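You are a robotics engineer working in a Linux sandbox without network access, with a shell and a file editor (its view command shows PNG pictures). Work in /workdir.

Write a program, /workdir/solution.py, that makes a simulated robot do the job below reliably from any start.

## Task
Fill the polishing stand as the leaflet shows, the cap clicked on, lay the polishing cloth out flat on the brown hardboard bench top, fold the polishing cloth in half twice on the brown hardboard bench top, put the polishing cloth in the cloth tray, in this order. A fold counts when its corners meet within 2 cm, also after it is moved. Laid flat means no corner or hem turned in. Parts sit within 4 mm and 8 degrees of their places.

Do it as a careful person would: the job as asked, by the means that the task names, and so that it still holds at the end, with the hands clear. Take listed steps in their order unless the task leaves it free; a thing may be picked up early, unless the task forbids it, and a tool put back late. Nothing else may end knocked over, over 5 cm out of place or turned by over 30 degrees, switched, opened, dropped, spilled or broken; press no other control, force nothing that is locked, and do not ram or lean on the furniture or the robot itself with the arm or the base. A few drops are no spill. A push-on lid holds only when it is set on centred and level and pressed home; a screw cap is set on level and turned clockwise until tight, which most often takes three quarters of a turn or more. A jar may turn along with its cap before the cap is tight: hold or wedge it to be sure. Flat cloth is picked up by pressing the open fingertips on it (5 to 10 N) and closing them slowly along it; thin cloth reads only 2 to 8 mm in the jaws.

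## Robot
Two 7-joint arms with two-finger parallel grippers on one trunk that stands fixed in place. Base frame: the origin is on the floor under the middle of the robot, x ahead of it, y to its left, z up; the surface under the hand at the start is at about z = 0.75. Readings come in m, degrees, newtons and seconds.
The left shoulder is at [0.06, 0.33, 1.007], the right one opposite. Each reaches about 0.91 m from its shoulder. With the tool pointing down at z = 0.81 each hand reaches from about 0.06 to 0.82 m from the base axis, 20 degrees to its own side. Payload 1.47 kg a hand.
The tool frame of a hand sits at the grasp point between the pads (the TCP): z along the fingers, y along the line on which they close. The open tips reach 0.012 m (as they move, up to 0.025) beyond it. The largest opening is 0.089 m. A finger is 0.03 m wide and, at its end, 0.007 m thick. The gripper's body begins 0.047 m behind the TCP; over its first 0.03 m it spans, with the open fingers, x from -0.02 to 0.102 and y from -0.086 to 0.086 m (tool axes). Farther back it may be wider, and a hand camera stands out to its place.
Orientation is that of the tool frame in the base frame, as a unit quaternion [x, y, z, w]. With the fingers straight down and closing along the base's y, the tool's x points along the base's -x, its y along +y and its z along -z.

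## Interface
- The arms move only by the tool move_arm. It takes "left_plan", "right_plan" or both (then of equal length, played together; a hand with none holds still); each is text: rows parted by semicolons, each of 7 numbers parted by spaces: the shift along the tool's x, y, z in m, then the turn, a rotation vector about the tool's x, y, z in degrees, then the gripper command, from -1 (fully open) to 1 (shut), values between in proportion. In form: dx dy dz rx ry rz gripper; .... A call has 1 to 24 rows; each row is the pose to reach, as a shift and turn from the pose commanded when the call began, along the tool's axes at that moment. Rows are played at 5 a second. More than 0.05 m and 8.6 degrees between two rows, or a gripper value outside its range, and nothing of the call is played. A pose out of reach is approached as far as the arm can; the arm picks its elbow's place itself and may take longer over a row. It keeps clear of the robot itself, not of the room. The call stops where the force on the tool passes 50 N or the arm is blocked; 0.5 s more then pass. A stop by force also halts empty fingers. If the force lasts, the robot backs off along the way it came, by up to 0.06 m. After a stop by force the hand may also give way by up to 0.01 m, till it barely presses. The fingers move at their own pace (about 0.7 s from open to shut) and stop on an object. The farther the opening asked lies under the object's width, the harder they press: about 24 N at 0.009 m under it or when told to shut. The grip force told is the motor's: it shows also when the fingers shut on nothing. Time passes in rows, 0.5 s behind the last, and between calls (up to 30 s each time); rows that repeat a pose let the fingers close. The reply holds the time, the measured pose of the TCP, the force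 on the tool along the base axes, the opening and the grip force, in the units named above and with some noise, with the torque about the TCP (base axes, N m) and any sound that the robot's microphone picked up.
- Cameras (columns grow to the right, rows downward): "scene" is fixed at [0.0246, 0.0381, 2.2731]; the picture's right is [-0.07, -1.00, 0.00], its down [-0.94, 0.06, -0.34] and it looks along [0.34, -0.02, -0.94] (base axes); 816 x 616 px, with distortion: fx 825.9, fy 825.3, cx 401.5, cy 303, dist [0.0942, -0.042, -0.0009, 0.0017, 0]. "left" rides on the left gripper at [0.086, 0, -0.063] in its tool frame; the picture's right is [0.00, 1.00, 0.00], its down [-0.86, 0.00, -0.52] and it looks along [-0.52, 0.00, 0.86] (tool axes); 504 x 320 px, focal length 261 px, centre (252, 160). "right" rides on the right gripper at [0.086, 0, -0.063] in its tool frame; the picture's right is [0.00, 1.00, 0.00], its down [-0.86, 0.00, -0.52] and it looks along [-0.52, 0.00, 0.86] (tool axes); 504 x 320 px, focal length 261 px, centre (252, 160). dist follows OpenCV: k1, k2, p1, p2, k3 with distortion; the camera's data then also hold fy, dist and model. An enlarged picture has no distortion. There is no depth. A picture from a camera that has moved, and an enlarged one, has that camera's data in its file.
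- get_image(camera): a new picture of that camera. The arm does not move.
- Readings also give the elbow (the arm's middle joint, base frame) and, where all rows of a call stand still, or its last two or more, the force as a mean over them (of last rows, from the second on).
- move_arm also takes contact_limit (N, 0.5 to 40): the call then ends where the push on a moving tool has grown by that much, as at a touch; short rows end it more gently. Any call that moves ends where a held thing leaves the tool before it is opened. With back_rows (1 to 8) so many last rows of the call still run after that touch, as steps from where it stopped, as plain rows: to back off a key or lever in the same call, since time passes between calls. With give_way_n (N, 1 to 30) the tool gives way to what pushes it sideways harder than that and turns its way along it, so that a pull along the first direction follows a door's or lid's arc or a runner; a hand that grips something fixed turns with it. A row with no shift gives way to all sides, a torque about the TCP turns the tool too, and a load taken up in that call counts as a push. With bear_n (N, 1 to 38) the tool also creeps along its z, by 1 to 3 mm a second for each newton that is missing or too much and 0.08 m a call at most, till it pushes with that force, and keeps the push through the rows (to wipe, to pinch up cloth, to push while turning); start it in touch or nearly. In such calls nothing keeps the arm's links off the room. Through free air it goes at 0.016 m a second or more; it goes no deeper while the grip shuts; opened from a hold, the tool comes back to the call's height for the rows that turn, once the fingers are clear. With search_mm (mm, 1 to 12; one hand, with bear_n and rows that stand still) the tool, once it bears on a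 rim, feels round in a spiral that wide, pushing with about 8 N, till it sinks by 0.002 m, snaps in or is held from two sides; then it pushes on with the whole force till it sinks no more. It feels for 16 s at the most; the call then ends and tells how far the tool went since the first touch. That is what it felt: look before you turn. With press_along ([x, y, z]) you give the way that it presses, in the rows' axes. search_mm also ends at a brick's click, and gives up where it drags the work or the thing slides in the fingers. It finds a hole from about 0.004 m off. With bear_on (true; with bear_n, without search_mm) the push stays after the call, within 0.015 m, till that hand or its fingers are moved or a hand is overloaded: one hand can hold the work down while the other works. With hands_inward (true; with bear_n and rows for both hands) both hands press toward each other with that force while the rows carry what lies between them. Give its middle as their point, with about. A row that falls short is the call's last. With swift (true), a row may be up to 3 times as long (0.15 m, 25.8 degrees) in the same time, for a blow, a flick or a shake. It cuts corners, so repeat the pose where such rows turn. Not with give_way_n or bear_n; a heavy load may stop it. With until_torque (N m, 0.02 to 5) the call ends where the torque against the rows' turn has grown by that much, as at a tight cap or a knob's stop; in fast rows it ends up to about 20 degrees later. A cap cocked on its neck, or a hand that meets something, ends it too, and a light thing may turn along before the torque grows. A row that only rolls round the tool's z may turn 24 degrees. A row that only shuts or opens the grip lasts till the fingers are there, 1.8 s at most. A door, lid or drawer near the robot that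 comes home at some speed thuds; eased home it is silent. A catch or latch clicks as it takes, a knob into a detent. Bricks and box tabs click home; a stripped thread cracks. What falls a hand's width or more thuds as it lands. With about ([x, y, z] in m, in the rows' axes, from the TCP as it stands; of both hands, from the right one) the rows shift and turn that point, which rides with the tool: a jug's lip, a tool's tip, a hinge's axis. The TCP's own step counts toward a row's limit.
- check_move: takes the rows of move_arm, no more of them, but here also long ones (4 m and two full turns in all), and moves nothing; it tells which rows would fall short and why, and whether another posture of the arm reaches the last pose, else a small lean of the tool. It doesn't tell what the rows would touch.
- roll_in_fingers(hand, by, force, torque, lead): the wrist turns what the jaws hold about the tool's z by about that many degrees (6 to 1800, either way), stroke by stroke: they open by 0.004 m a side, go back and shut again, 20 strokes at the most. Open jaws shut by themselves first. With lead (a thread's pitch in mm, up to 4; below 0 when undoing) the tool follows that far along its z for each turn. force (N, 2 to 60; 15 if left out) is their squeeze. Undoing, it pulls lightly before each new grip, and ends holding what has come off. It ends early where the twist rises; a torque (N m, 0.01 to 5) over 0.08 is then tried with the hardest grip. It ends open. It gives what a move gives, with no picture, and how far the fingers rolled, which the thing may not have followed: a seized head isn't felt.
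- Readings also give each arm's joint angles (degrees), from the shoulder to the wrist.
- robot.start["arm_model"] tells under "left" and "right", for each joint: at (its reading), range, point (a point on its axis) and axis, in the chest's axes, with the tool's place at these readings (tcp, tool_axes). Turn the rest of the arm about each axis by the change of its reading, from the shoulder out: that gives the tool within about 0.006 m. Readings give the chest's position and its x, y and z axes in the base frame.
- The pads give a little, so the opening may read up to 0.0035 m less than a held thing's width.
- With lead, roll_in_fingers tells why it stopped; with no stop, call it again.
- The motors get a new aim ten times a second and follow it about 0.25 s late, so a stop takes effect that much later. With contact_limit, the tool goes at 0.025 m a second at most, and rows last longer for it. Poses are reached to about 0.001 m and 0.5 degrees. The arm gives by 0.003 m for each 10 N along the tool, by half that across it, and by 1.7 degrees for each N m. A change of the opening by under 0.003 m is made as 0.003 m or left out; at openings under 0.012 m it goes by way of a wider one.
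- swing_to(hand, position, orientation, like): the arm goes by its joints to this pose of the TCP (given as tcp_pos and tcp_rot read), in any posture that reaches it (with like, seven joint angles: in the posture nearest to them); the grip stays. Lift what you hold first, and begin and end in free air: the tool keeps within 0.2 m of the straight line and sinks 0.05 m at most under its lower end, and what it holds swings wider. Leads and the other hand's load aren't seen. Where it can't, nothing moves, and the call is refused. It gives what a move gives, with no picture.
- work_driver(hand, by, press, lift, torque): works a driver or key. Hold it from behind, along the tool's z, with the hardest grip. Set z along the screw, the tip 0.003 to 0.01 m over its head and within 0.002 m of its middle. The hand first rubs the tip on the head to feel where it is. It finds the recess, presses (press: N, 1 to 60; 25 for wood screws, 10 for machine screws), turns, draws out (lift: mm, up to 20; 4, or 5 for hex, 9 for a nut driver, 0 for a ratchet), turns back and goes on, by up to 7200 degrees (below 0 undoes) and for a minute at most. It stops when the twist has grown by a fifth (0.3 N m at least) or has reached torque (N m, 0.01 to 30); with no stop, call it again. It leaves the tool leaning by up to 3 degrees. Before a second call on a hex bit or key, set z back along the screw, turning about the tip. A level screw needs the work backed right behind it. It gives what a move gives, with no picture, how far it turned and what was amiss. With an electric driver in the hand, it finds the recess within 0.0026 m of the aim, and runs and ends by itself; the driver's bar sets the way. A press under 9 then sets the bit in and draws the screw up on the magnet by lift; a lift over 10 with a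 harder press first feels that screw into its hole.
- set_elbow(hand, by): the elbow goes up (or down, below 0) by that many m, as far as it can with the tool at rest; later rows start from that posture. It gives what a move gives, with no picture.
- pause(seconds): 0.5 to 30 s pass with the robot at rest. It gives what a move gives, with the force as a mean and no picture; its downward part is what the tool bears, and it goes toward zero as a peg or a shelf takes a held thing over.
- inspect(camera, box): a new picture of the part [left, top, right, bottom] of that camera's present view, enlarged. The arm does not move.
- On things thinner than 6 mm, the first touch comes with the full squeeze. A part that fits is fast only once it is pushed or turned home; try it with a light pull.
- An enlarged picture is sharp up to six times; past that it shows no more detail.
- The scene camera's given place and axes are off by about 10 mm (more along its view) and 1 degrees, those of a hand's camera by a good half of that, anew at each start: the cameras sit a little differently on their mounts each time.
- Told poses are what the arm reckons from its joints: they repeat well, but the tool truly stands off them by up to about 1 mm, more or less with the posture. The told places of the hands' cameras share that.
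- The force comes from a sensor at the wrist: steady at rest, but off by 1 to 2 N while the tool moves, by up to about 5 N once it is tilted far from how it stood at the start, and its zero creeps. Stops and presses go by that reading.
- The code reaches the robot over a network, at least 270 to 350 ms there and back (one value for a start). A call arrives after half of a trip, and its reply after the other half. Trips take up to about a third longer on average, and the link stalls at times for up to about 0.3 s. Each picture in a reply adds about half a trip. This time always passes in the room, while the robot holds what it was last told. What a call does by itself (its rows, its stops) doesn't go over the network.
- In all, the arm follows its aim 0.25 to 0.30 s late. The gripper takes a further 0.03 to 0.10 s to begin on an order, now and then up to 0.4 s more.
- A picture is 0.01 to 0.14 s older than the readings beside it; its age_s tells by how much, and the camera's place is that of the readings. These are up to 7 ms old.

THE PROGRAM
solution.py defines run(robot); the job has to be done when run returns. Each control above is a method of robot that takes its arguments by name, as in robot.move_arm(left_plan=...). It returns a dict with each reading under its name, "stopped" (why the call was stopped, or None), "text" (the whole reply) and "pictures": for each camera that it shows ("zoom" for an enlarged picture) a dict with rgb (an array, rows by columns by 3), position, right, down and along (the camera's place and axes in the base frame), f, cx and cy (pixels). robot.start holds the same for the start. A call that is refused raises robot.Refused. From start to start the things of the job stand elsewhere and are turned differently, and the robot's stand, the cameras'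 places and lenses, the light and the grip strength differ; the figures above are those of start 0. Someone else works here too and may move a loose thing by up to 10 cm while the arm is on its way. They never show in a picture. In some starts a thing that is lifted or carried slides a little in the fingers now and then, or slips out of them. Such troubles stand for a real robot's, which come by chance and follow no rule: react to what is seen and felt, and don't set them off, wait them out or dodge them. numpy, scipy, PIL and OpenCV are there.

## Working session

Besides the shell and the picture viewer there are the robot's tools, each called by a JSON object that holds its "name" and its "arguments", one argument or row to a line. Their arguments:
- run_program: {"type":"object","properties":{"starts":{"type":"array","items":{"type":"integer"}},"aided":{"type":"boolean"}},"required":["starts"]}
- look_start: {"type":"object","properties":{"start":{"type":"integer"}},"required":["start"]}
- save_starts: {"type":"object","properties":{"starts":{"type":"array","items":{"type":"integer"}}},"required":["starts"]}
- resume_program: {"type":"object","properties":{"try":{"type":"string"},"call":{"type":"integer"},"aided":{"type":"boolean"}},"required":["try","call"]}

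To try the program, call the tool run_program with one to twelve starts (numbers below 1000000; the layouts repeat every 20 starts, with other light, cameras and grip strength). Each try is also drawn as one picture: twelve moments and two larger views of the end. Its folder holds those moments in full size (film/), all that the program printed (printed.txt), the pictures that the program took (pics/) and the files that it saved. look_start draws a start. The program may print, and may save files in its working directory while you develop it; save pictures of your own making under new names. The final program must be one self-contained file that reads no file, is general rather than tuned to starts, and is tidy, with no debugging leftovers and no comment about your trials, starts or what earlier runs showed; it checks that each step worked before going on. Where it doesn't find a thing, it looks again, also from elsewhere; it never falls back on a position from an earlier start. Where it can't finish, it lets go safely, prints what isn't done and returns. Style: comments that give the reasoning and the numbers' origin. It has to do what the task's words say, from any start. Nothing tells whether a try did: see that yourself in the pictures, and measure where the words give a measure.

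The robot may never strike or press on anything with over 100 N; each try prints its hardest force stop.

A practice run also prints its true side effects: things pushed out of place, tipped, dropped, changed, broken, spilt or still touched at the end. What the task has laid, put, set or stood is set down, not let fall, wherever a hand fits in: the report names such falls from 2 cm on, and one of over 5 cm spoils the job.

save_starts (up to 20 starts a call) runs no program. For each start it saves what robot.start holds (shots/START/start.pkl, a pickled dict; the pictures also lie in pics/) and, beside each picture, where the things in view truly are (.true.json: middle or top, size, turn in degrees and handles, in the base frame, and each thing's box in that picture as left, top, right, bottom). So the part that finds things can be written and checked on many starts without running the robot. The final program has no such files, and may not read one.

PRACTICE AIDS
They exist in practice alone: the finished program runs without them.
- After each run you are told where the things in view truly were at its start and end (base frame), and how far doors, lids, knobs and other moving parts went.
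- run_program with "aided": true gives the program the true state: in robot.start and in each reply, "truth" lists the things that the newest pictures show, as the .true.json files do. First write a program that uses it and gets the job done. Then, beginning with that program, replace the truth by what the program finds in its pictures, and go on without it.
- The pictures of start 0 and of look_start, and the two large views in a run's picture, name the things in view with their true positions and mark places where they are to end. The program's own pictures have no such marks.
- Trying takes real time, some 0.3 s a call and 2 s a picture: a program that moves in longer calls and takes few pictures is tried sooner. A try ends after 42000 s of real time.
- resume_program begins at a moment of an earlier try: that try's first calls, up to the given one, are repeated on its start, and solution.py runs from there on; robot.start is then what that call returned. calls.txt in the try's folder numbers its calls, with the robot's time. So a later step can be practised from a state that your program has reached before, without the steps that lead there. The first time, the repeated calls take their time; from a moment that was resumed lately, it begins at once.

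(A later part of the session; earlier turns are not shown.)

```bash
cd /workdir && wc -l src/*.py && ls dev exp runs && cat src/60_hands.py
```

```text
   440 src/10_motion.py
   301 src/20_camera.py
   268 src/30_shapes.py
    63 src/35_bench.py
   221 src/40_kit.py
   373 src/42_fill.py
   139 src/50_outline.py
   174 src/60_hands.py
   174 src/70_cloth.py
   252 src/72_flatten.py
   100 src/74_fold.py
    75 src/76_stow.py
    74 src/90_run.py
  2654 total
dev:
build.py
debug.py
fake.py
fake2.py
kin.py
last.sh
layouts.pkl
load.py
looks.py
mont.py
pick.py
res.sh
seq.py
short.sh
state
state.py
t_cal.py
t_col.py
t_ears.py
t_geo.py
t_geo2.py
t_grip.py
t_hold.py
t_ov.py
t_pairs.py
t_parts.py
t_reach.py
t_room.py
t_x.py
tops.sh

exp:
a1.py
c1.py
c2.py
e1.py
e2.py
e3.py
e4.py
e5.py
lib1.py
lib2.py
lib3.py
lib4.py
r1.py
r2.py
r3.py
r4.py
w1.py

runs:
002_start3
003_start3
004_start13
005_start1
005_start13
005_start18
005_start4
006_start13
006_start19
006_start4
007_start0
007_start1
007_start10
007_start15
007_start17
007_start2
007_start3
007_start5
007_start6
007_start8
008_start0
008_start1
008_start15
008_start17
008_start2
008_start3
008_start4
008_start5
008_start6
008_start7
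008_start8
008_start9
009_start0
009_start1
009_start10
009_start11
009_start12
009_start2
009_start4
009_start5
009_start6
009_start7
009_start8
009_start9
010_start0
010_start1
010_start10
010_start11
010_start12
010_start2
010_start4
010_start5
010_start6
010_start7
010_start8
010_start9
011_start0
011_start1
011_start13
011_start15
011_start18
011_start2
011_start3
011_start4
011_start6
011_start7
011_start8
011_start9
012_start4
013_start4
014_start4
015_start4
016_start4
017_start4
018_start0
018_start1
018_start10
018_start11
018_start2
018_start3
018_start4
018_start5
018_start6
018_start7
018_start8
018_start9
019_start0
020_start2
# ----------------------------------------------------------------------------
# Two hands on the cloth
# ----------------------------------------------------------------------------

PRESS = 7.0             # N on the open fingertips for a pinch: the middle of what the task advises
SLIDE = 3.0             # N on shut fingertips to slide the cloth: it clings to them far more than to the bench
ONE_LAYER = 0.0012      # a pinch of one layer reads 2 to 3 mm, an empty one 0
CROSSING = 0.14         # fingertips over the bench on the way: above the capped bottle
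POISED = 0.075          # and before they go down: above a heap of cloth


class Stance:
    """Both hands' places as figures that can be blended without the hands crossing.

    middle: between the fingertips; height: theirs over the bench; angle: the turn of the
    line from right to left, 0 when they are side by side; half: half their distance;
    yaws and pitches: of the left and the right tool, the yaws not wrapped.
    """

    def __init__(self, middle, height, angle, half, yaws, pitches=(0.0, 0.0)):
        self.middle, self.height, self.angle, self.half = np.array(middle, float), height, angle, half
        self.yaws, self.pitches = np.array(yaws, float), np.array(pitches, float)

    @classmethod
    def on(cls, left, right, yaws=(0.0, 0.0)):
        return cls((left + right) / 2, 0.0, wrap(heading(left - right) - 90), np.linalg.norm(left - right) / 2, yaws)

    def but(self, **changes):
        return Stance(**{**vars(self), **changes})

    def turned(self, by, middle):
        return self.but(middle=middle, angle=self.angle + by, yaws=self.yaws + by)

    def toward(self, other, share):
        return Stance(**{name: value + share * (vars(other)[name] - value) for name, value in vars(self).items()})

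    @property
    def spots(self):
        return [self.middle + side * self.half * direction(self.angle + 90) for side in (1, -1)]


def blended(stances, count=4):
    return [a.toward(b, (k + 1) / count) for a, b in zip(stances, stances[1:]) for k in range(count)]


class Hands:
    """The moves that all work on the cloth is made of."""

    def __init__(self, rig, bench, obstacles):
        self.rig, self.bench, self.z = rig, bench, bench.z
        self.arms = rig.arms
        self.obstacles = obstacles

    def poses(self, stance, opening=0.0):
        return {arm: arm.leaning(at(xy, self.z + stance.height), tool(yaw, pitch), opening)
                for arm, xy, yaw, pitch in zip(self.arms, stance.spots, stance.yaws, stance.pitches)}

    def room(self, p, R, opening):
        return clearance(hand_boxes(opening), p, R, self.obstacles)

    def pitch_for(self, arm, xy, yaw, opening, start=0.0):
        """The least pitch with which a hand can press both fingertips on a spot, or None.

        Only pitch keeps the two tips level, so no other lean will do for a pinch.
        """
        across = direction(yaw + 90) * (opening / 2 + 0.007)
        if abs(yaw - arm.azimuth(xy)) > 150 or self.bench.margin([xy + across, xy - across]) < 0.008:
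            return None
        for pitch in start + np.array([0, 6, -6, 12, -12, 18, -18]):
            R = tool(yaw, pitch)
            p = at(xy, self.z) - tip_reach(opening) * R[:, 2]
            if min(self.room(p, R, opening), self.room(p + 0.03 * UP, R, opening)) > 0.006 and arm.bends(p, R):
                return pitch
        return None

    def allows(self, stances, opening=0.0):
        """Whether the hands can take these stances, clear of each other and of all that stands about."""
        if any(abs(yaw - arm.azimuth(xy)) > 152 for stance in stances
               for arm, xy, yaw in zip(self.arms, stance.spots, stance.yaws)):
            return False
        for stance in stances:
            poses = self.poses(stance, opening)
            left, right = [arm.spheres(p, R, opening) for arm, (p, R) in poses.items()]
            if left is None or right is None or any(self.room(p, R, opening) < 0.004 for p, R in poses.values()):
                return False
            if (spatial.distance.cdist(left[:, :3], right[:, :3]) - left[:, 3:] - right[:, 3]).min() < 0.012:
                return False
        return True

    def approach(self, grip):
        """The way from side by side to just over a grip; the hands turn before they close in."""
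        wide = grip.but(height=CROSSING, half=max(grip.half, 0.13))
        return blended([Stance(grip.middle, 0.25, 0.0, 0.15, (0, 0)), wide], 3) + [
            grip.but(height=CROSSING - 0.02), grip.but(height=POISED)]

    def can_take(self, grip, opening=0.0):
        return self.allows([grip] + self.approach(grip)[::-1], opening)

    def glide(self, stances, step=0.03, opening=None):
        ways = [self.poses(stance, opening or 0.0) for stance in stances]
        return self.rig.follow({arm: [(*poses[arm], opening) for poses in ways] for arm in self.arms}, step, onward=True)

    def shift(self, moves, step=0.015, **options):
        """Move {arm: [(shift, opening), ...]} from where the hands are, without turning."""
        return self.rig.follow({arm: [(arm.p + shift, None, opening) for shift, opening in way]
                                for arm, way in moves.items()}, step, onward=True, **options)

    def land(self, spots, force):
        """Bring the fingertips down on {arm: xy} and let them bear; False if they meet something hard first."""
        moves = {}
        for arm, xy in spots.items():
            sink = lowest(finger_boxes(arm.width), arm.p, arm.R) - self.z - 0.012
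            moves[arm] = [(at(xy - arm.tip[:2], -sink), None)]
        stop = self.shift(moves, 0.01)
        if stop or any(np.linalg.norm(arm.force) > 12 for arm in spots):
            log("   no landing", stop, *[arm.force for arm in spots])  #D
            return False
        self.rig.stay(spots, 6, onward=True, bear_n=force)
        return True

    def slide(self, stances, step=0.014):
        """Move bearing fingertips through stances; where a hand leans, its lowest edge keeps its height."""
        fingers, ways = finger_boxes(0.0), [self.poses(stance) for stance in stances]
        paths = {}
        for arm in self.arms:
            level = lowest(fingers, arm.p, arm.R)
            paths[arm] = [(at(p, level - lowest(fingers, at(p, 0), R)), R, None) for p, R in (way[arm] for way in ways)]
        return self.rig.follow(paths, step, onward=True, bear_n=SLIDE)

    def pinch(self, spots, force=PRESS):
        """Press the open fingertips on {arm: xy} and close them slowly; returns the hands that hold cloth."""
        if not self.land(spots, force):
            return []
        log("   landed", *["%s h %.1f F %.0f" % (a.name[0], 1000 * (a.tip[2] - self.z), a.force[2]) for a in spots])  #D
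        self.rig.follow({arm: [(None, None, opening) for opening in np.linspace(arm.grip, 0, 7)[1:]] for arm in spots},
                        onward=True, bear_n=force)
        log("   pinch", *["%s w %.1f" % (a.name[0], a.width * 1000) for a in spots])  #D
        return [arm for arm in spots if arm.width > ONE_LAYER]

    def hold(self, least=ONE_LAYER):
        return all(arm.width > least for arm in self.arms)

    def unpinch(self, opening):
        """Undo a pinch: open again while pressing, which draws the pleat out."""
        if self.land({arm: arm.tip[:2] for arm in self.arms}, SLIDE):
            self.rig.follow({arm: [(None, None, w) for w in np.linspace(arm.grip, opening, 7)[1:]] for arm in self.arms},
                            onward=True, bear_n=PRESS)
        self.withdraw(self.arms, opening)

    def withdraw(self, arms, opening=None):
        """Open, if asked to, and draw the fingers out upward."""
        if opening is not None and any(arm.grip < opening - 0.003 for arm in arms):
            self.shift({arm: [(0.003 * UP, (arm.grip + opening) / 2)] + [(0.004 * UP, opening)] * 2 for arm in arms})
        paths = {}
        for arm in arms:
            back = arm.p - 0.03 * arm.R[:, 2]
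            paths[arm] = [(back, None, None), (arm.drawn_in(back + 0.05 * UP, arm.R), None, None)]
        self.rig.follow(paths, 0.02, onward=True)

    def stretch(self, most):
        """Draw the hands apart until the cloth between them is taut; returns half their distance."""
        left, right = self.arms
        apart = unit(at(left.p - right.p, 0))
        for _ in range(4):
            gap, pull = np.linalg.norm(left.tip - right.tip), (right.force - left.force) @ apart / 2
            # The wrists' force readings are good to about a newton.
            if gap > most - 0.002 or pull > 1.25:
                break
            self.shift({left: [(apart * (most - gap) / 2, None)], right: [(apart * (gap - most) / 2, None)]},
                       0.004, contact_limit=1.5)
        gap, pull = np.linalg.norm(left.tip - right.tip), (right.force - left.force) @ apart / 2
        log("   taut at %.0f pull %.1f w %.1f %.1f" % (1000 * gap, pull, 1000 * left.width, 1000 * right.width))  #D
        # Each newton of pull has stretched cloth and arms by about a millimetre.
        return (gap - 0.001 * max(pull, 0)) / 2
```

```bash
cd /workdir && cat src/70_cloth.py src/74_fold.py
```

```text
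# ----------------------------------------------------------------------------
# The cloth's place of work
# ----------------------------------------------------------------------------

# Camera x, y from the stand's, yaw and pitch for looking over the right arm's side.
TRAY_SURVEY = [(0.42, -0.35, 60, 25), (0.50, -0.45, 95, 10), (0.56, -0.45, 15, 38), (0.47, -0.60, 0, 27),
               (0.54, -0.75, -25, 38), (0.50, -0.75, -70, 10)]


class Workplace:
    """The free part of the bench between the stand and the tray, and the cloth on it."""

    def __init__(self, rig, bench, stand, standing):
        self.rig, self.bench, self.z = rig, bench, bench.z
        self.left, self.right = rig.arms
        self.stand, self.standing = stand, standing
        self.hands = Hands(rig, bench, standing)
        self.tray = self.fixtures = self.site = None

    def begin(self):
        """Calibrate the right camera, find the tray and choose where to work."""
        self.rig.park(self.left)
        self.search_tray()
        self.choose_site()

    def search_tray(self):
        for turned in (0, 15, -15):
            views = self.rig.views_from(self.right, [
                camera_pose([x, self.stand.T[1, 3] + y, self.z + SURVEY_HEIGHT - 0.04 * (k % 2)], yaw + turned, pitch)
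                for k, (x, y, yaw, pitch) in enumerate(TRAY_SURVEY)], self.z + 0.25)
            mount, _, agreed = fit_mount(views, self.z, 0.0003)
            log("right mount", mount, agreed)  #D
            if agreed >= 30:
                self.right.mount = mount
            for view in views:
                view.correct(self.right.mount)
            self.bench.add(views)
            if self.find_tray(views):
                return
        raise Trouble("the tray was not found")

    def look_at_tray(self):
        """Find the tray anew, as it may have been moved; returns the outline of the cloth in or near it."""
        self.rig.park(self.left)
        for _ in range(2):
            centre = self.tray.T[:2, 3]
            views = self.rig.views_from(self.right, [
                camera_pose(at(centre + side * 0.06 * Y - 0.02 * X, self.z + 0.4), 0, 27) for side in (1, -1)], self.z + 0.2)
            if self.find_tray(views):
                break
            self.search_tray()
        return Outline(views, Chart(centre - 0.42, centre + 0.42, 0.001), self.z + TRAY_FLOOR)

    def beyond_tray(self, points):
        """How far places lie outside the tray's floor; below zero inside."""
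        return np.abs((points - self.tray.T[:2, 3]) @ self.tray.T[:2, :2]).max(axis=-1) - (TRAY_HALF - 0.004)

    def find_tray(self, views):
        beside = self.bench.chart.points(0)[..., 1] < self.stand.T[1, 3] - 0.3
        T, rating = find_fixture(TRAY, [view.besides("yellow") for view in views],
                                 self.bench.chart, self.z, self.bench.top * beside)
        log("tray", T[:2, 3], heading(T[:, 0]), rating)  #D
        if rating > 0.25:
            self.tray = Thing(TRAY, T)
            walls = [polyline(rectangle([0, 0], half, half, z), 0.004)[0]
                     for half in (TRAY_HALF, TRAY_HALF - 0.004) for z in np.linspace(0.002, TRAY_TOP, 6)]
            walls = moved(T, np.concatenate(walls))
            self.hands.obstacles = np.concatenate([self.standing, walls])
            self.fixtures = spatial.cKDTree(np.concatenate([self.stand.cloud, walls])[:, :2])
        return rating > 0.25

    def choose_site(self):
        """The middle of the square in which the flat cloth has the most room and is best within reach."""
        things = [self.stand.cloud[::5], self.tray.cloud[::20], self.bench.leaflet[self.bench.leaflet[:, 2] < self.z + 0.02]]

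        def merit(xy):
            corners = rectangle(xy, SIDE / 2, SIDE / 2, 0)[:, :2]
            reach = [np.linalg.norm(corner - arm.shoulder) for corner, arm in
                     zip(corners, (self.right, self.right, self.left, self.left))]
            stand, tray, leaflet = [np.abs(points[:, :2] - xy).max(axis=1).min() - SIDE / 2 for points in things]
            margins = np.array([self.bench.margin(corners) - 0.015, stand - 0.005, tray, leaflet + 0.01,
                                min(reach) - 0.19, 0.77 - max(reach)])
            return -np.exp(-margins / 0.015).sum()

        middle = self.stand.T[:2, 3] + [-0.09, -0.335]
        self.site = max((middle + offset for offset in itertools.product(np.arange(-0.05, 0.06, 0.01),
                                                                         np.arange(-0.06, 0.06, 0.005))), key=merit)
        log("site", self.site, self.site - middle, merit(self.site))  #D

    @property
    def edge(self):
        """The x of the bench's front edge."""
        return next(x for x in np.arange(self.site[0], 0, -0.002) if self.bench.margin([x, self.site[1]]) < 0.002)

    def look(self, centre=None, z=None):
        """The cloth's outline from both hands' cameras; they move if it is not all in view."""
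        centre = first = self.site if centre is None else centre
        for aside in (None, (0, 0), (0, -0.15), (0, 0.15), (0.1, 0), (0, 0)):
            self.rig.travel({arm: (*camera_pose(at(centre + side * 0.14 * Y, self.z + 0.45), 0, 24), OPEN)
                             for arm, side in ((self.left, 1), (self.right, -1))}, self.z + CROSSING + 0.03, ROW_STEP)
            outline = Outline([self.rig.look(arm) for arm in self.rig.arms],
                              Chart(centre - 0.42, centre + 0.42, 0.001), z or self.z)
            found = outline.area > 0.08 * SIDE ** 2
            if found and (outline.whole or aside is not None):
                return outline
            centre = np.clip(outline.middle, first - 0.15, first + 0.15) if found else first + (aside or 0)
        raise Trouble("the cloth was not found")

    def in_place(self, outline, spots):
        """Whether the cloth still lies under the hands as it was seen; someone may have moved it."""
        arm = max(spots, key=lambda arm: arm is self.right)
        lost, gained = outline.differs(self.rig.look(arm), spots[arm], self.z)
        log("   differs %.2f %.2f" % (lost, gained))  #D
        return lost < 0.15

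    def poise(self, outline, stance, opening):
        """Go over a stance; returns {arm: xy} to come down on, or nothing if the cloth is not there."""
        spots = dict(zip(self.rig.arms, stance.spots))
        stop = self.hands.glide(self.hands.approach(stance), 0.04, opening)
        log("   poised", stop) if stop else None  #D
        return spots if not stop and self.in_place(outline, spots) else {}

    def run_up(self, last, toward, longest):
        """How far behind the hands' last stance hanging cloth can come down on the bare bench."""
        hem = np.linspace(*last.but(half=last.half + 0.03).spots, 20)
        for far in np.arange(longest, 0, -0.005):
            line = hem - far * toward
            if self.bench.margin(line) > 0.01 and self.fixtures.query(line)[0].min() > 0.005:
                return far
        return 0.0

    def steer(self, outline, start, way):
        """Slide the cloth under two fingertips so that `start` on it passes the way's (place, turn) pairs.

        The cloth is stiff enough in its plane to follow as a whole. False if the hands cannot do it.
        """
        hands, total = self.hands, way[-1][1]
        grips = []
        for angle, ahead, half, outward in itertools.product(range(-90, 91, 15), (0.035, 0.0, 0.07), (0.09, 0.06), (0, 90)):
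            # Pressing on the far half leaves the near hem free to pass over the bench's edge.
            grip = Stance(start + ahead * direction(-total), 0.0, angle, half, (angle + outward, angle - outward))
            if min(outline.depth(xy) for xy in grip.spots) > 0.015 and (outward or half > 0.08):
                grips.append((abs(angle + total / 2) + 500 * abs(ahead - 0.035) + 1000 * (0.09 - half) + outward / 3, grip))
        for _, grip in sorted(grips, key=lambda entry: entry[0])[:40]:
            stances = [grip.turned(by, xy + spun(grip.middle - start, by)) for xy, by in way]
            if self.bench.margin([s.spots for s in stances]) > 0.022 and hands.allows(stances) and hands.can_take(grip):
                break
        else:
            log("  no way to steer")  #D
            return False
        log("  steer by %.0f angle %.0f half %.2f" % (total, grip.angle, grip.half), grip.yaws, grip.middle - start)  #D
        spots = self.poise(outline, grip, 0.0)
        if spots and hands.land(spots, SLIDE):
            stop = hands.slide(blended([grip] + stances, 2))
            log("   slid", stop, self.left.force, self.right.force)  #D
        hands.withdraw(self.rig.arms)
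        return True

    def recentre(self, outline, by=0.0):
        return self.steer(outline, outline.middle, [((outline.middle + self.site) / 2, by / 2), (self.site, by)])

    def swivel(self, outline, by):
        """Turn the folded cloth under one hand's open fingertips, and slide it to the site."""
        rig, hands, start = self.rig, self.hands, outline.middle
        arm = min(rig.arms, key=lambda arm: np.linalg.norm(self.site - arm.shoulder))
        short = min(outline.box[1] - outline.box[0], outline.box[2] - outline.box[1], key=np.linalg.norm)
        easy = arm.azimuth(start) - by / 2
        yaw = easy + wrap(heading(short) - easy, 180)
        rig.park(rig.other(arm))
        rig.travel({arm: (at(start, self.z + POISED), tool(yaw), OPEN)}, self.z + CROSSING)
        if self.in_place(outline, {arm: start}) and hands.land({arm: start}, 2 * SLIDE):
            stop = rig.follow({arm: [(at(self.site, arm.p[2]), tool(yaw + by), None)]}, 0.008, onward=True, bear_n=2 * SLIDE)
            log("   swivelled", arm.name, stop, arm.force)  #D
        hands.withdraw([arm])
# ----------------------------------------------------------------------------
# Folding the cloth
# ----------------------------------------------------------------------------

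LAY_FOLDED = [(0.23, 0.165), (0.23, 0.145), (0.15, 0.11), (0.03, 0.035), (0.0, 0.016)]     # like LAY_OPEN


class Fold:
    """How a fold is made.

    opening, force: of the pinch; grasp: the least that it reads when it has all layers;
    inset: of the fingers' middle from the cloth's edge. Laid to one side, the upper half
    takes the inner bend and comes out longer, which pinching off the middle by `bias` makes up for.
    lays: for each angle of the hands, the direction to lay the cloth down in and what that costs.
    """

    def __init__(self, opening, force, grasp, inset, bias, lays):
        self.opening, self.force, self.grasp, self.inset, self.bias, self.lays = opening, force, grasp, inset, bias, lays


# The first crease ends up pointing away from the robot, so that the hands are side by side for the second.
FIRST = Fold(0.05, PRESS, ONE_LAYER, 0.019, 0.0055, {-90: (-90, 0), 90: (-90, 0), -75: (-75, 0), 60: (-120, 20), 45: (-135, 30)})
SECOND = Fold(0.075, 10.0, 0.0034, 0.022, 0.007, {0: (180, 30), 15: (195, 20), 30: (210, 10), 45: (225, 0)})


class Folder:
    """Folds by pinching both ends of a middle line, lifting so that the halves hang, and laying them to one side."""

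    def __init__(self, place):
        self.place, self.hands, self.rig = place, place.hands, place.rig
        self.crease = -X                   # where the last crease lies, seen from the cloth's middle

    def plans(self, outline, fold):
        """Costs, grips, the hands' lean and their last angle."""
        quad = outline.quad
        middles = (quad + np.roll(quad, -1, axis=0)) / 2
        for k, sides in itertools.product(range(4), itertools.product((90, -90), repeat=2)):
            middle, along = (middles[k] + middles[k - 2]) / 2, unit(middles[k] - middles[k - 2])
            # The second crease runs across the cloth, between its long sides.
            if fold is SECOND and outline.sides[k] < outline.sides[k - 1]:
                continue
            grip = Stance.on(*[middle + sense * along * (outline.extent(middle, sense * along) - fold.inset)
                               for sense in (1, -1)])
            grip = grip.but(yaws=grip.angle + np.array(sides))
            hands = list(zip(self.rig.arms, grip.spots, grip.yaws))
            twist = sum(abs(yaw - arm.azimuth(xy)) for arm, xy, yaw in hands)
            stretch = max(0.0, *(np.linalg.norm(xy - arm.shoulder) - 0.68 for arm, xy, _ in hands))
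            # Leaning helps where the wrists would come too close to each other or to a forearm.
            for angle, lean in itertools.product(fold.lays, (0, -3, -7, 12)):
                if abs(grip.angle) < 120 and abs(angle - grip.angle) < 100:
                    toward, cost = fold.lays[angle]
                    bias = fold.bias * direction(toward - angle + grip.angle)
                    yield (cost + twist / 5 + 600 * stretch + abs(angle - grip.angle) + 4 * abs(lean),
                           grip.but(middle=grip.middle - bias), lean, angle)

    def plan(self, outline, fold):
        """The grip, the stances that lay the cloth down and their direction; None if there is no way."""
        hands, place = self.hands, self.place
        for _, grip, lean, angle in sorted(self.plans(outline, fold), key=lambda plan: plan[0]):
            pitches = [hands.pitch_for(arm, xy, yaw, fold.opening, lean)
                       for arm, xy, yaw in zip(self.rig.arms, grip.spots, grip.yaws)]
            if None in pitches:
                continue
            grip, toward = grip.but(pitches=pitches), direction(fold.lays[angle][0])
            last = grip.turned(angle - grip.angle, place.site + 0.06 * toward)
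            start = place.run_up(last, toward, LAY_FOLDED[0][0])
            lay = [last.but(middle=last.middle - min(far, start) * toward, height=height) for far, height in LAY_FOLDED]
            lay = blended([grip.but(height=0.17), lay[0]], 3) + lay[1:]
            if start > 0.16 and hands.can_take(grip, fold.opening) and hands.allows(lay):
                log("  fold angle %.0f to %.0f start %.3f" % (grip.angle, angle, start), grip.yaws, grip.pitches, *grip.spots)  #D
                return grip, lay, toward
        log("  no way to fold")  #D
        return None

    def fold(self, outline, fold):
        """One attempt at a fold; the next look tells what came of it."""
        hands, plan = self.hands, self.plan(outline, fold)
        if plan is None:
            long = max(outline.box[1] - outline.box[0], outline.box[2] - outline.box[1], key=np.linalg.norm)
            self.place.recentre(outline, -wrap(heading(long), 90 if fold is FIRST else 180))
            return
        grip, lay, toward = plan
        self.crease = toward
        spots = self.place.poise(outline, grip, fold.opening)
        if not spots:
            return hands.withdraw(self.rig.arms)
        hands.pinch(spots, fold.force)
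        if hands.hold(fold.grasp):
            hands.glide([grip.but(height=0.03), grip.but(height=0.06)], 0.012)
            log("   lifted", *[arm.width for arm in self.rig.arms])  #D
        if not hands.hold(fold.grasp - 0.0004):
            return hands.unpinch(fold.opening)
        hands.glide([grip.but(height=0.17)], 0.015)
        half = hands.stretch(2 * grip.half + 0.008)
        stop = hands.glide([stance.but(half=half) for stance in lay], 0.018)
        log("   laid", stop, *[arm.width for arm in self.rig.arms])  #D
        # The trailing fingers stay while the grip opens, then push the standing crease over as they leave.
        hands.shift({arm: [(at(0.015 * toward, 0.002), 0.03), (at(0.03 * toward, 0.004), None),
                           (at(0.06 * toward, 0.004), None)] for arm in self.rig.arms}, 0.01)
        hands.withdraw(self.rig.arms)
```

```bash
cd /workdir && cat src/10_motion.py
```

```text
import copy
import itertools
import math
import re
from functools import cached_property

import cv2
import numpy as np
from scipy import ndimage, optimize, spatial
from scipy.spatial.transform import Rotation

# ----------------------------------------------------------------------------
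# Motion
# ----------------------------------------------------------------------------

OPEN = 0.089            # largest opening of a gripper, m
ROW_STEP = 0.048        # just under the 0.05 m that a row may travel
ROW_TURN = 8.3          # just under the 8.6 degrees that a row may turn
MAX_ROWS = 24
CAMERA_LEAN = 31.1      # a hand camera looks this many degrees off the fingers
STRAIGHT = 40           # with the elbow bent by fewer degrees the arm is as good as straight
SHORT = "an arm fell short"
X, Y = np.eye(2)
UP = np.array([0.0, 0.0, 1.0])


class Trouble(Exception):
    """A step did not work; the message says which."""


def tip_reach(opening):
    """How far the fingertips stand beyond the TCP.

    The fingers ride on 0.055 m links, which gives the 0.012 m (open) to
    0.025 m that the robot's description states.
    """
    return math.sqrt(0.055 ** 2 - (opening / 2 - 0.009) ** 2) - 0.030


def finger_boxes(opening):
    """The fingers as boxes (low, high) in the tool frame, measured from a side view.

    A finger is 0.007 m thick over its last 0.011 m and 0.012 m up to 0.04 m
    from its tip; above that its links flare outward.
    """
    tip, half, boxes = tip_reach(opening), opening / 2, []
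    for low, high, inner, outer in ((0.0, 0.011, 0.0, 0.007), (0.011, 0.040, 0.0, 0.012),
                                    (0.040, 0.047, -0.004, 0.021), (0.047, 0.054, -0.008, 0.033),
                                    (0.054, 0.075, -0.008, 0.048)):
        for side in (-1, 1):
            y = sorted((side * (half + inner), side * (half + outer)))
            boxes.append(([-0.016, y[0], tip - high], [0.016, y[1], tip - low]))
    return boxes


def hand_boxes(opening):
    """Fingers with their links, palm, camera and wrist as boxes, from the description and side views."""
    links = min(opening / 2 + 0.048, 0.086)
    return finger_boxes(opening) + [([-0.022, -links, -0.11], [0.022, links, -0.05]),
                                    ([-0.02, -0.05, -0.077], [0.05, 0.05, -0.047]),
                                    ([0.05, -0.045, -0.115], [0.105, 0.045, -0.047]),
                                    ([-0.05, -0.055, -0.25], [0.055, 0.055, -0.077])]


def clearance(boxes, p, R, points):
    """The least distance from boxes that ride with the tool to points in the room."""
    local = (points - p) @ R
    local = local[np.abs(local[:, :2]).max(axis=1) < 0.14]
    if not len(local):
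        return 0.03
    return min(np.linalg.norm(np.maximum(np.maximum(low - local, local - high), 0), axis=1).min()
               for low, high in boxes)


def lowest(boxes, p, R):
    """The height of the lowest corner of boxes that ride with the tool."""
    return p[2] + min(np.minimum(R[2] * low, R[2] * high).sum() for low, high in boxes)


def box_corners(low, high):
    return np.array(list(itertools.product(*zip(low, high))), float)


def wrap(angle, period=360.0):
    """The equivalent of an angle in degrees that lies nearest to zero."""
    return (angle + period / 2) % period - period / 2


def heading(v):
    return math.degrees(math.atan2(v[1], v[0]))


def direction(angle):
    return np.array([math.cos(math.radians(angle)), math.sin(math.radians(angle))])


def left_of(v):
    return np.array([-v[1], v[0]])


def spun(v, angle):
    return v[0] * direction(angle) + v[1] * direction(angle + 90)


def at(xy, z):
    return np.array([xy[0], xy[1], z], float)


def unit(v):
    return np.asarray(v, float) / max(np.linalg.norm(v), 1e-12)


def turn(axis, degrees):
    return Rotation.from_rotvec(unit(axis) * math.radians(degrees)).as_matrix()


def tool(yaw, pitch=0.0, roll=0.0):
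    """Tool axes with the fingers down and the camera on the side `yaw`.

    A positive pitch swings the fingertips toward the camera's side, so that
    the camera looks straight down at CAMERA_LEAN; roll swings them along y.
    """
    c, s = direction(yaw)
    down = np.array([[c, s, 0.0], [s, -c, 0.0], [0.0, 0.0, -1.0]])
    return down @ turn([0, 1, 0], pitch) @ turn([1, 0, 0], roll)


def frame(p, R=None):
    T = np.eye(4)
    T[:3, 3] = p
    if R is not None:
        T[:3, :3] = R
    return T


def split(T):
    return T[:3, 3], T[:3, :3]


def moved(T, points):
    return np.asarray(points, float) @ T[:3, :3].T + T[:3, 3]


def rotvec(matrix):
    return np.degrees(Rotation.from_matrix(matrix).as_rotvec())


class Arm:
    """What is known of one arm: its last readings and its kinematics."""

    def __init__(self, name, model, chest):
        self.name = name
        self.model = model
        self.chest = chest
        self.shoulder = (chest + model["point"][0])[:2]
        self.limits = np.array(model["range"])
        self.grip = OPEN                   # the opening last asked for
        self.mount = np.zeros(6)           # correction of the camera's told pose
        self.bench = None                  # the bench's colour in this camera

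    def read(self, reply):
        key = self.name + "_"
        if key + "tcp_pos" not in reply:
            return
        self.p = np.array(reply[key + "tcp_pos"], float)
        self.R = Rotation.from_quat(reply[key + "tcp_rot"]).as_matrix()
        self.force = np.array(reply[key + "wrist_force"], float)
        self.width = float(reply[key + "width"])
        self.joints = np.array(reply[key + "joint angles"], float)

    @property
    def pose(self):
        return frame(self.p, self.R)

    @property
    def tip(self):
        return self.p + tip_reach(self.width) * self.R[:, 2]

    def azimuth(self, xy):
        return heading(np.asarray(xy)[:2] - self.shoulder)

    def twist(self, p, R):
        """How far the camera's side is turned from the outward direction; the last joint ends near 180."""
        return wrap(heading(R[:, 0]) - self.azimuth(p))

    def reaches(self, p, R):
        return abs(self.twist(p, R)) < 150 and self.posture(p, R) is not None

    def drawn_in(self, p, R):
        """A place on the way, drawn toward the shoulder if need be: high up the arm reaches less far."""
        out = at(p[:2] - self.shoulder, 0)
        while np.linalg.norm(out) > 0.5 and not self.bends(at(self.shoulder, p[2]) + out, R):
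            out -= 0.01 * unit(out)
        return at(self.shoulder, p[2]) + out if np.linalg.norm(out) > 0.5 else p

    def bends(self, p, R):
        """Whether a pose is reached with some bend left in the elbow."""
        q = self.posture(p, R)
        return q is not None and q[3] > STRAIGHT

    def leaning(self, tip, R, opening=0.0, most=60):
        """The pose that brings the fingertips to `tip`, leaning from R no more than reach calls for."""
        axis = at(direction(self.azimuth(tip) - 90), 0)
        sense = 1 if np.linalg.norm(tip[:2] - self.shoulder) > 0.4 else -1
        for lean in range(0, most + 1, 3):
            axes = turn(axis, sense * lean) @ R
            p = tip - tip_reach(opening) * axes[:, 2]
            if self.bends(p, axes):
                break
        return p, axes

    def spheres(self, p, R, opening):
        """Middles and radii of spheres that cover the arm and hand at a pose; None if it is out of reach."""
        q = self.posture(p, R)
        if q is None:
            return None
        _, _, points, axes = self.forward(q)
        shoulder, elbow, wrist = points[1], points[3], points[4]
        forearm = wrist + axes[4] * ((elbow - wrist) @ axes[4])
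        hand = moved(frame(p, R), [[0, 0, -0.25], [0, 0, -0.07], [0.05, 0, -0.09], [0.086, 0, -0.07],
                                   [0, opening / 2 + 0.02, -0.045], [0, -opening / 2 - 0.02, -0.045],
                                   [0, opening / 2, 0], [0, -opening / 2, 0]])
        links = ((shoulder, elbow, 0.07), (forearm, wrist, 0.055), (wrist, hand[0], 0.055), (hand[0], hand[1], 0.047),
                 (hand[2], hand[3], 0.033), (hand[4], hand[5], 0.028), (hand[6], hand[7], 0.019))
        return np.concatenate([np.c_[np.linspace(a, b, 8), np.full(8, radius)] for a, b, radius in links])

    def passes(self, p, R, points):
        """Whether a pose is in reach with the arm's links clear of some points."""
        if not self.reaches(p, R):
            return False
        links = self.spheres(p, R, OPEN)[:24]
        return (spatial.distance.cdist(links[:, :3], points[::7]) - links[:, 3:]).min(initial=1.0) > 0.015

    def route(self, p, R, spacing=0.09, least=1):
        """Poses on the way to a goal that neither wind up the wrist nor graze the shoulder."""
        twists = self.twist(self.p, self.R), self.twist(p, R)
        leans = [turn(UP, -heading(axes[:, 0])) @ axes for axes in (self.R, R)]
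        lean = Rotation.from_matrix(leans[0].T @ leans[1]).as_rotvec()
        # Six degrees of turn count like 0.01 m of way.
        turning = abs(twists[1] - twists[0]) + np.degrees(np.linalg.norm(lean))
        count = max(least, math.ceil(max(np.linalg.norm(p - self.p), turning / 600) / spacing))
        nearest = min(0.24, *(np.linalg.norm(end[:2] - self.shoulder) for end in (self.p, p)))
        poses = []
        for s in np.arange(1, count + 1) / count:
            place = self.p + s * (p - self.p)
            out = place[:2] - self.shoulder
            place[:2] = self.shoulder + unit(out) * max(np.linalg.norm(out), nearest)
            yaw = self.azimuth(place) + twists[0] + s * (twists[1] - twists[0])
            poses.append((place, turn(UP, yaw) @ leans[0] @ Rotation.from_rotvec(s * lean).as_matrix()))
        return poses

    def forward(self, joints):
        """Tool place and axes, and each joint's point and axis, at these angles."""
        R, t, points, axes = np.eye(3), np.zeros(3), [], []
        for q, q0, point, axis in zip(joints, self.model["at"], self.model["point"], self.model["axis"]):
            points.append(R @ point + t + self.chest)
            axes.append(R @ unit(axis))
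            step = turn(axis, q - q0)
            t = t + R @ (point - step @ point)
            R = R @ step
        return (R @ self.model["tcp"] + t + self.chest, R @ np.array(self.model["tool_axes"]).T,
                np.array(points), np.array(axes))

    def posture(self, p, R):
        """Joint angles for a pose with the elbow above the arm's plane, or None."""
        sense = np.sign(self.model["axis"][0][2])
        azimuth = self.azimuth(p)
        q = np.array([sense * azimuth, 5.0, 0.0, 100.0, 0.0, 75.0,
                      sense * wrap(azimuth - heading(R[:, 0] + 1e-3 * R[:, 2]))])
        free = [0, 1, 3, 4, 5, 6]
        for _ in range(60):
            place, axes_now, points, axes = self.forward(q)
            error = np.r_[p - place, 0.3 * np.radians(rotvec(R @ axes_now.T))]
            if np.linalg.norm(error) < 1e-3:
                inside = np.all((q > self.limits[:, 0] + 3) & (q < self.limits[:, 1] - 3))
                return q if inside else None
            J = np.vstack([np.cross(axes, place - points).T, 0.3 * axes.T])[:, free]
            step = np.degrees(np.linalg.solve(J.T @ J + 1e-4 * np.eye(6), J.T @ error))
            q[free] += step / max(1.0, np.abs(step).max() / 20)
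        return None


class Rig:
    """The robot, with moves given as poses in the base frame."""

    def __init__(self, robot):
        self.robot = robot
        start = robot.start
        chest = np.array(start["chest position"], float)
        self.left = Arm("left", start["arm_model"]["left"], chest)
        self.right = Arm("right", start["arm_model"]["right"], chest)
        self.arms = (self.left, self.right)
        self.snapped = False               # whether something has been heard to snap home
        self.note(start)

    def note(self, reply):
        self.reply = reply
        self.snapped |= "snap" in str(reply.get("heard"))
        for arm in self.arms:
            arm.read(reply)
        return reply

    def other(self, arm):
        return self.right if arm is self.left else self.left

    def play(self, plans, **options):
        """Play {arm: [(place, axes, opening), ...]} row by row.

        Returns why it stopped, if it did, and the number of rows behind it.
        """
        count = len(next(iter(plans.values())))
        for first in range(0, count, MAX_ROWS):
            texts, done = {}, min(first + MAX_ROWS, count)
            for arm, rows in plans.items():
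                texts[arm.name + "_plan"] = "; ".join(
                    " ".join("%.5f" % x for x in (*arm.R.T @ (p - arm.p), *rotvec(arm.R.T @ R), 1 - 2 * opening / OPEN))
                    for p, R, opening in rows[first:done])
            try:
                stop = self.note(self.robot.move_arm(**texts, **options))["stopped"]
            except self.robot.Refused:
                return SHORT, first
            # A hand that bears on something finds its own height.
            astray = max(np.linalg.norm((rows[done - 1][0] - arm.p)[:2 if "bear_n" in options else 3])
                         for arm, rows in plans.items())
            if not stop and astray > 0.012:
                log("   SHORT %.3f" % astray, [l for l in self.reply["text"].split("\n") if "row" in l])  #D
                stop = SHORT
            row = re.search(r"row (\d+)", self.reply["text"]) if stop else None
            done = min(first + int(row.group(1)), done) if row else done
            for arm, rows in plans.items():
                arm.grip = rows[done - 1][2]
            if stop:
                return stop, done
        return None, count

    def rows(self, paths, step):
        """Cut {arm: [(place, axes, opening), ...]} into rows, the arms in step; None keeps what went before."""
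        last = {arm: (arm.p, arm.R, arm.grip) for arm in paths}
        plans = {arm: [] for arm in paths}
        for k in range(max(len(path) for path in paths.values())):
            goal, rows = {}, 1
            for arm, path in paths.items():
                point = path[k] if k < len(path) else (None, None, None)
                goal[arm] = [old if new is None else new for old, new in zip(last[arm], point)]
                rows = max(rows, math.ceil(np.linalg.norm(goal[arm][0] - last[arm][0]) / min(step, ROW_STEP) - 1e-6),
                           math.ceil(np.linalg.norm(rotvec(last[arm][1].T @ goal[arm][1])) / (ROW_TURN - 1)))
            for arm in paths:
                (p0, R0, w0), (p1, R1, w1) = last[arm], goal[arm]
                swing = Rotation.from_matrix(R0.T @ R1).as_rotvec()
                for s in np.arange(1, rows + 1) / rows:
                    plans[arm].append((p0 + s * (p1 - p0), R0 @ Rotation.from_rotvec(s * swing).as_matrix(),
                                       w0 + s * (w1 - w0)))
                last[arm] = goal[arm]
        return plans

    def follow(self, paths, step=0.04, onward=False, **options):
        """Move along paths; returns why that ended early, if it did.

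        `step` is the length of a row, so five times it is the speed. An arm that
        has fallen behind is sent on from where it is. Cloth that settles in the
        fingers stops the robot as if it had lost its load; `onward` goes on after that too.
        """
        for _ in range(5):
            plans = self.rows(paths, step)
            stop, done = self.play(plans, **options)
            if not (stop == SHORT or onward and "left the tool" in (stop or "")):
                break
            paths = {arm: rows[min(done, len(rows) - 1):] for arm, rows in plans.items()}
        return stop

    def stay(self, arms, rows, **options):
        return self.follow({arm: [(None, None, None)] * rows for arm in arms}, **options)

    def go(self, arm, p=None, R=None, width=None, step=0.04, **options):
        return self.follow({arm: [(p, R, width)]}, step, **options)

    def travel(self, goals, height=0.0, step=0.04):
        """Rise to `height` if lower, cross over and come down to {arm: (place, axes, opening)}.

        Returns what went amiss, if anything.
        """
        count = max(len(arm.route(p, R)) for arm, (p, R, _) in goals.items())
        paths = {}
        for arm, (p, R, width) in goals.items():
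            top = max(height, min(arm.p[2], p[2]))
            paths[arm] = [(arm.drawn_in(at(place, max(place[2], top)), axes), axes, width if k else None)
                          for k, (place, axes) in enumerate([(arm.p, arm.R)] + arm.route(p, R, least=count))]
            paths[arm].append((p, None, None))
        stop = self.follow(paths, step)
        # Where an arm lags or has been loaded, a second, short move takes up the rest.
        if not stop and any(np.linalg.norm(arm.p - goal[0]) > 0.002 for arm, goal in goals.items()):
            stop = self.follow({arm: [goal] for arm, goal in goals.items()}, step)
        return stop

    def set_grip(self, arm, width, rows=1, **options):
        widths = np.linspace(arm.grip, width, rows + 1)[1:]
        return self.follow({arm: [(None, None, w) for w in widths]}, **options)

    def swing(self, arm, p, R):
        """Go by the joints into the plain elbow-up posture; False if the robot refuses."""
        like = arm.posture(p, R)
        if like is None:
            return False
        try:
            self.note(self.robot.swing_to(hand=arm.name, position=[float(x) for x in p],
                                          orientation=[float(x) for x in Rotation.from_matrix(R).as_quat()],
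                                          like=[float(x) for x in like]))
        except self.robot.Refused:
            return False
        return True

    def unwind(self, arm):
        """Rows let the elbow wander; once it is far round, swing back to the plain posture up high."""
        if abs(arm.joints[2]) > 75 or abs(arm.joints[4]) > 120:
            xy = arm.shoulder + [0.36, 0.0]
            self.travel({arm: (at(xy, 1.08), arm.R, None)}, 1.08)
            self.swing(arm, at(xy, 1.09), tool(0))

    def park(self, arm):
        """Hold a hand high up before its shoulder, out of the other's way."""
        p = at(arm.shoulder * [1, 1.35] + [0.32, 0.0], 1.08)
        if self.travel({arm: (p, tool(0), OPEN)}, p[2], ROW_STEP):
            self.swing(arm, p, tool(0))

    def views_from(self, arm, poses, height):
        views = []
        for p, R in poses:
            self.travel({arm: (p, R, OPEN)}, height, ROW_STEP)
            views.append(self.look(arm))
        return views

    def pause(self, seconds=0.5):
        self.note(self.robot.pause(seconds=seconds))

    def look(self, arm):
        picture = self.robot.get_image(camera=arm.name)["pictures"][arm.name]
        view = View(picture, arm.mount, arm.width, arm.bench)
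        if arm.bench is None:
            arm.bench = view.bench
        return view
```

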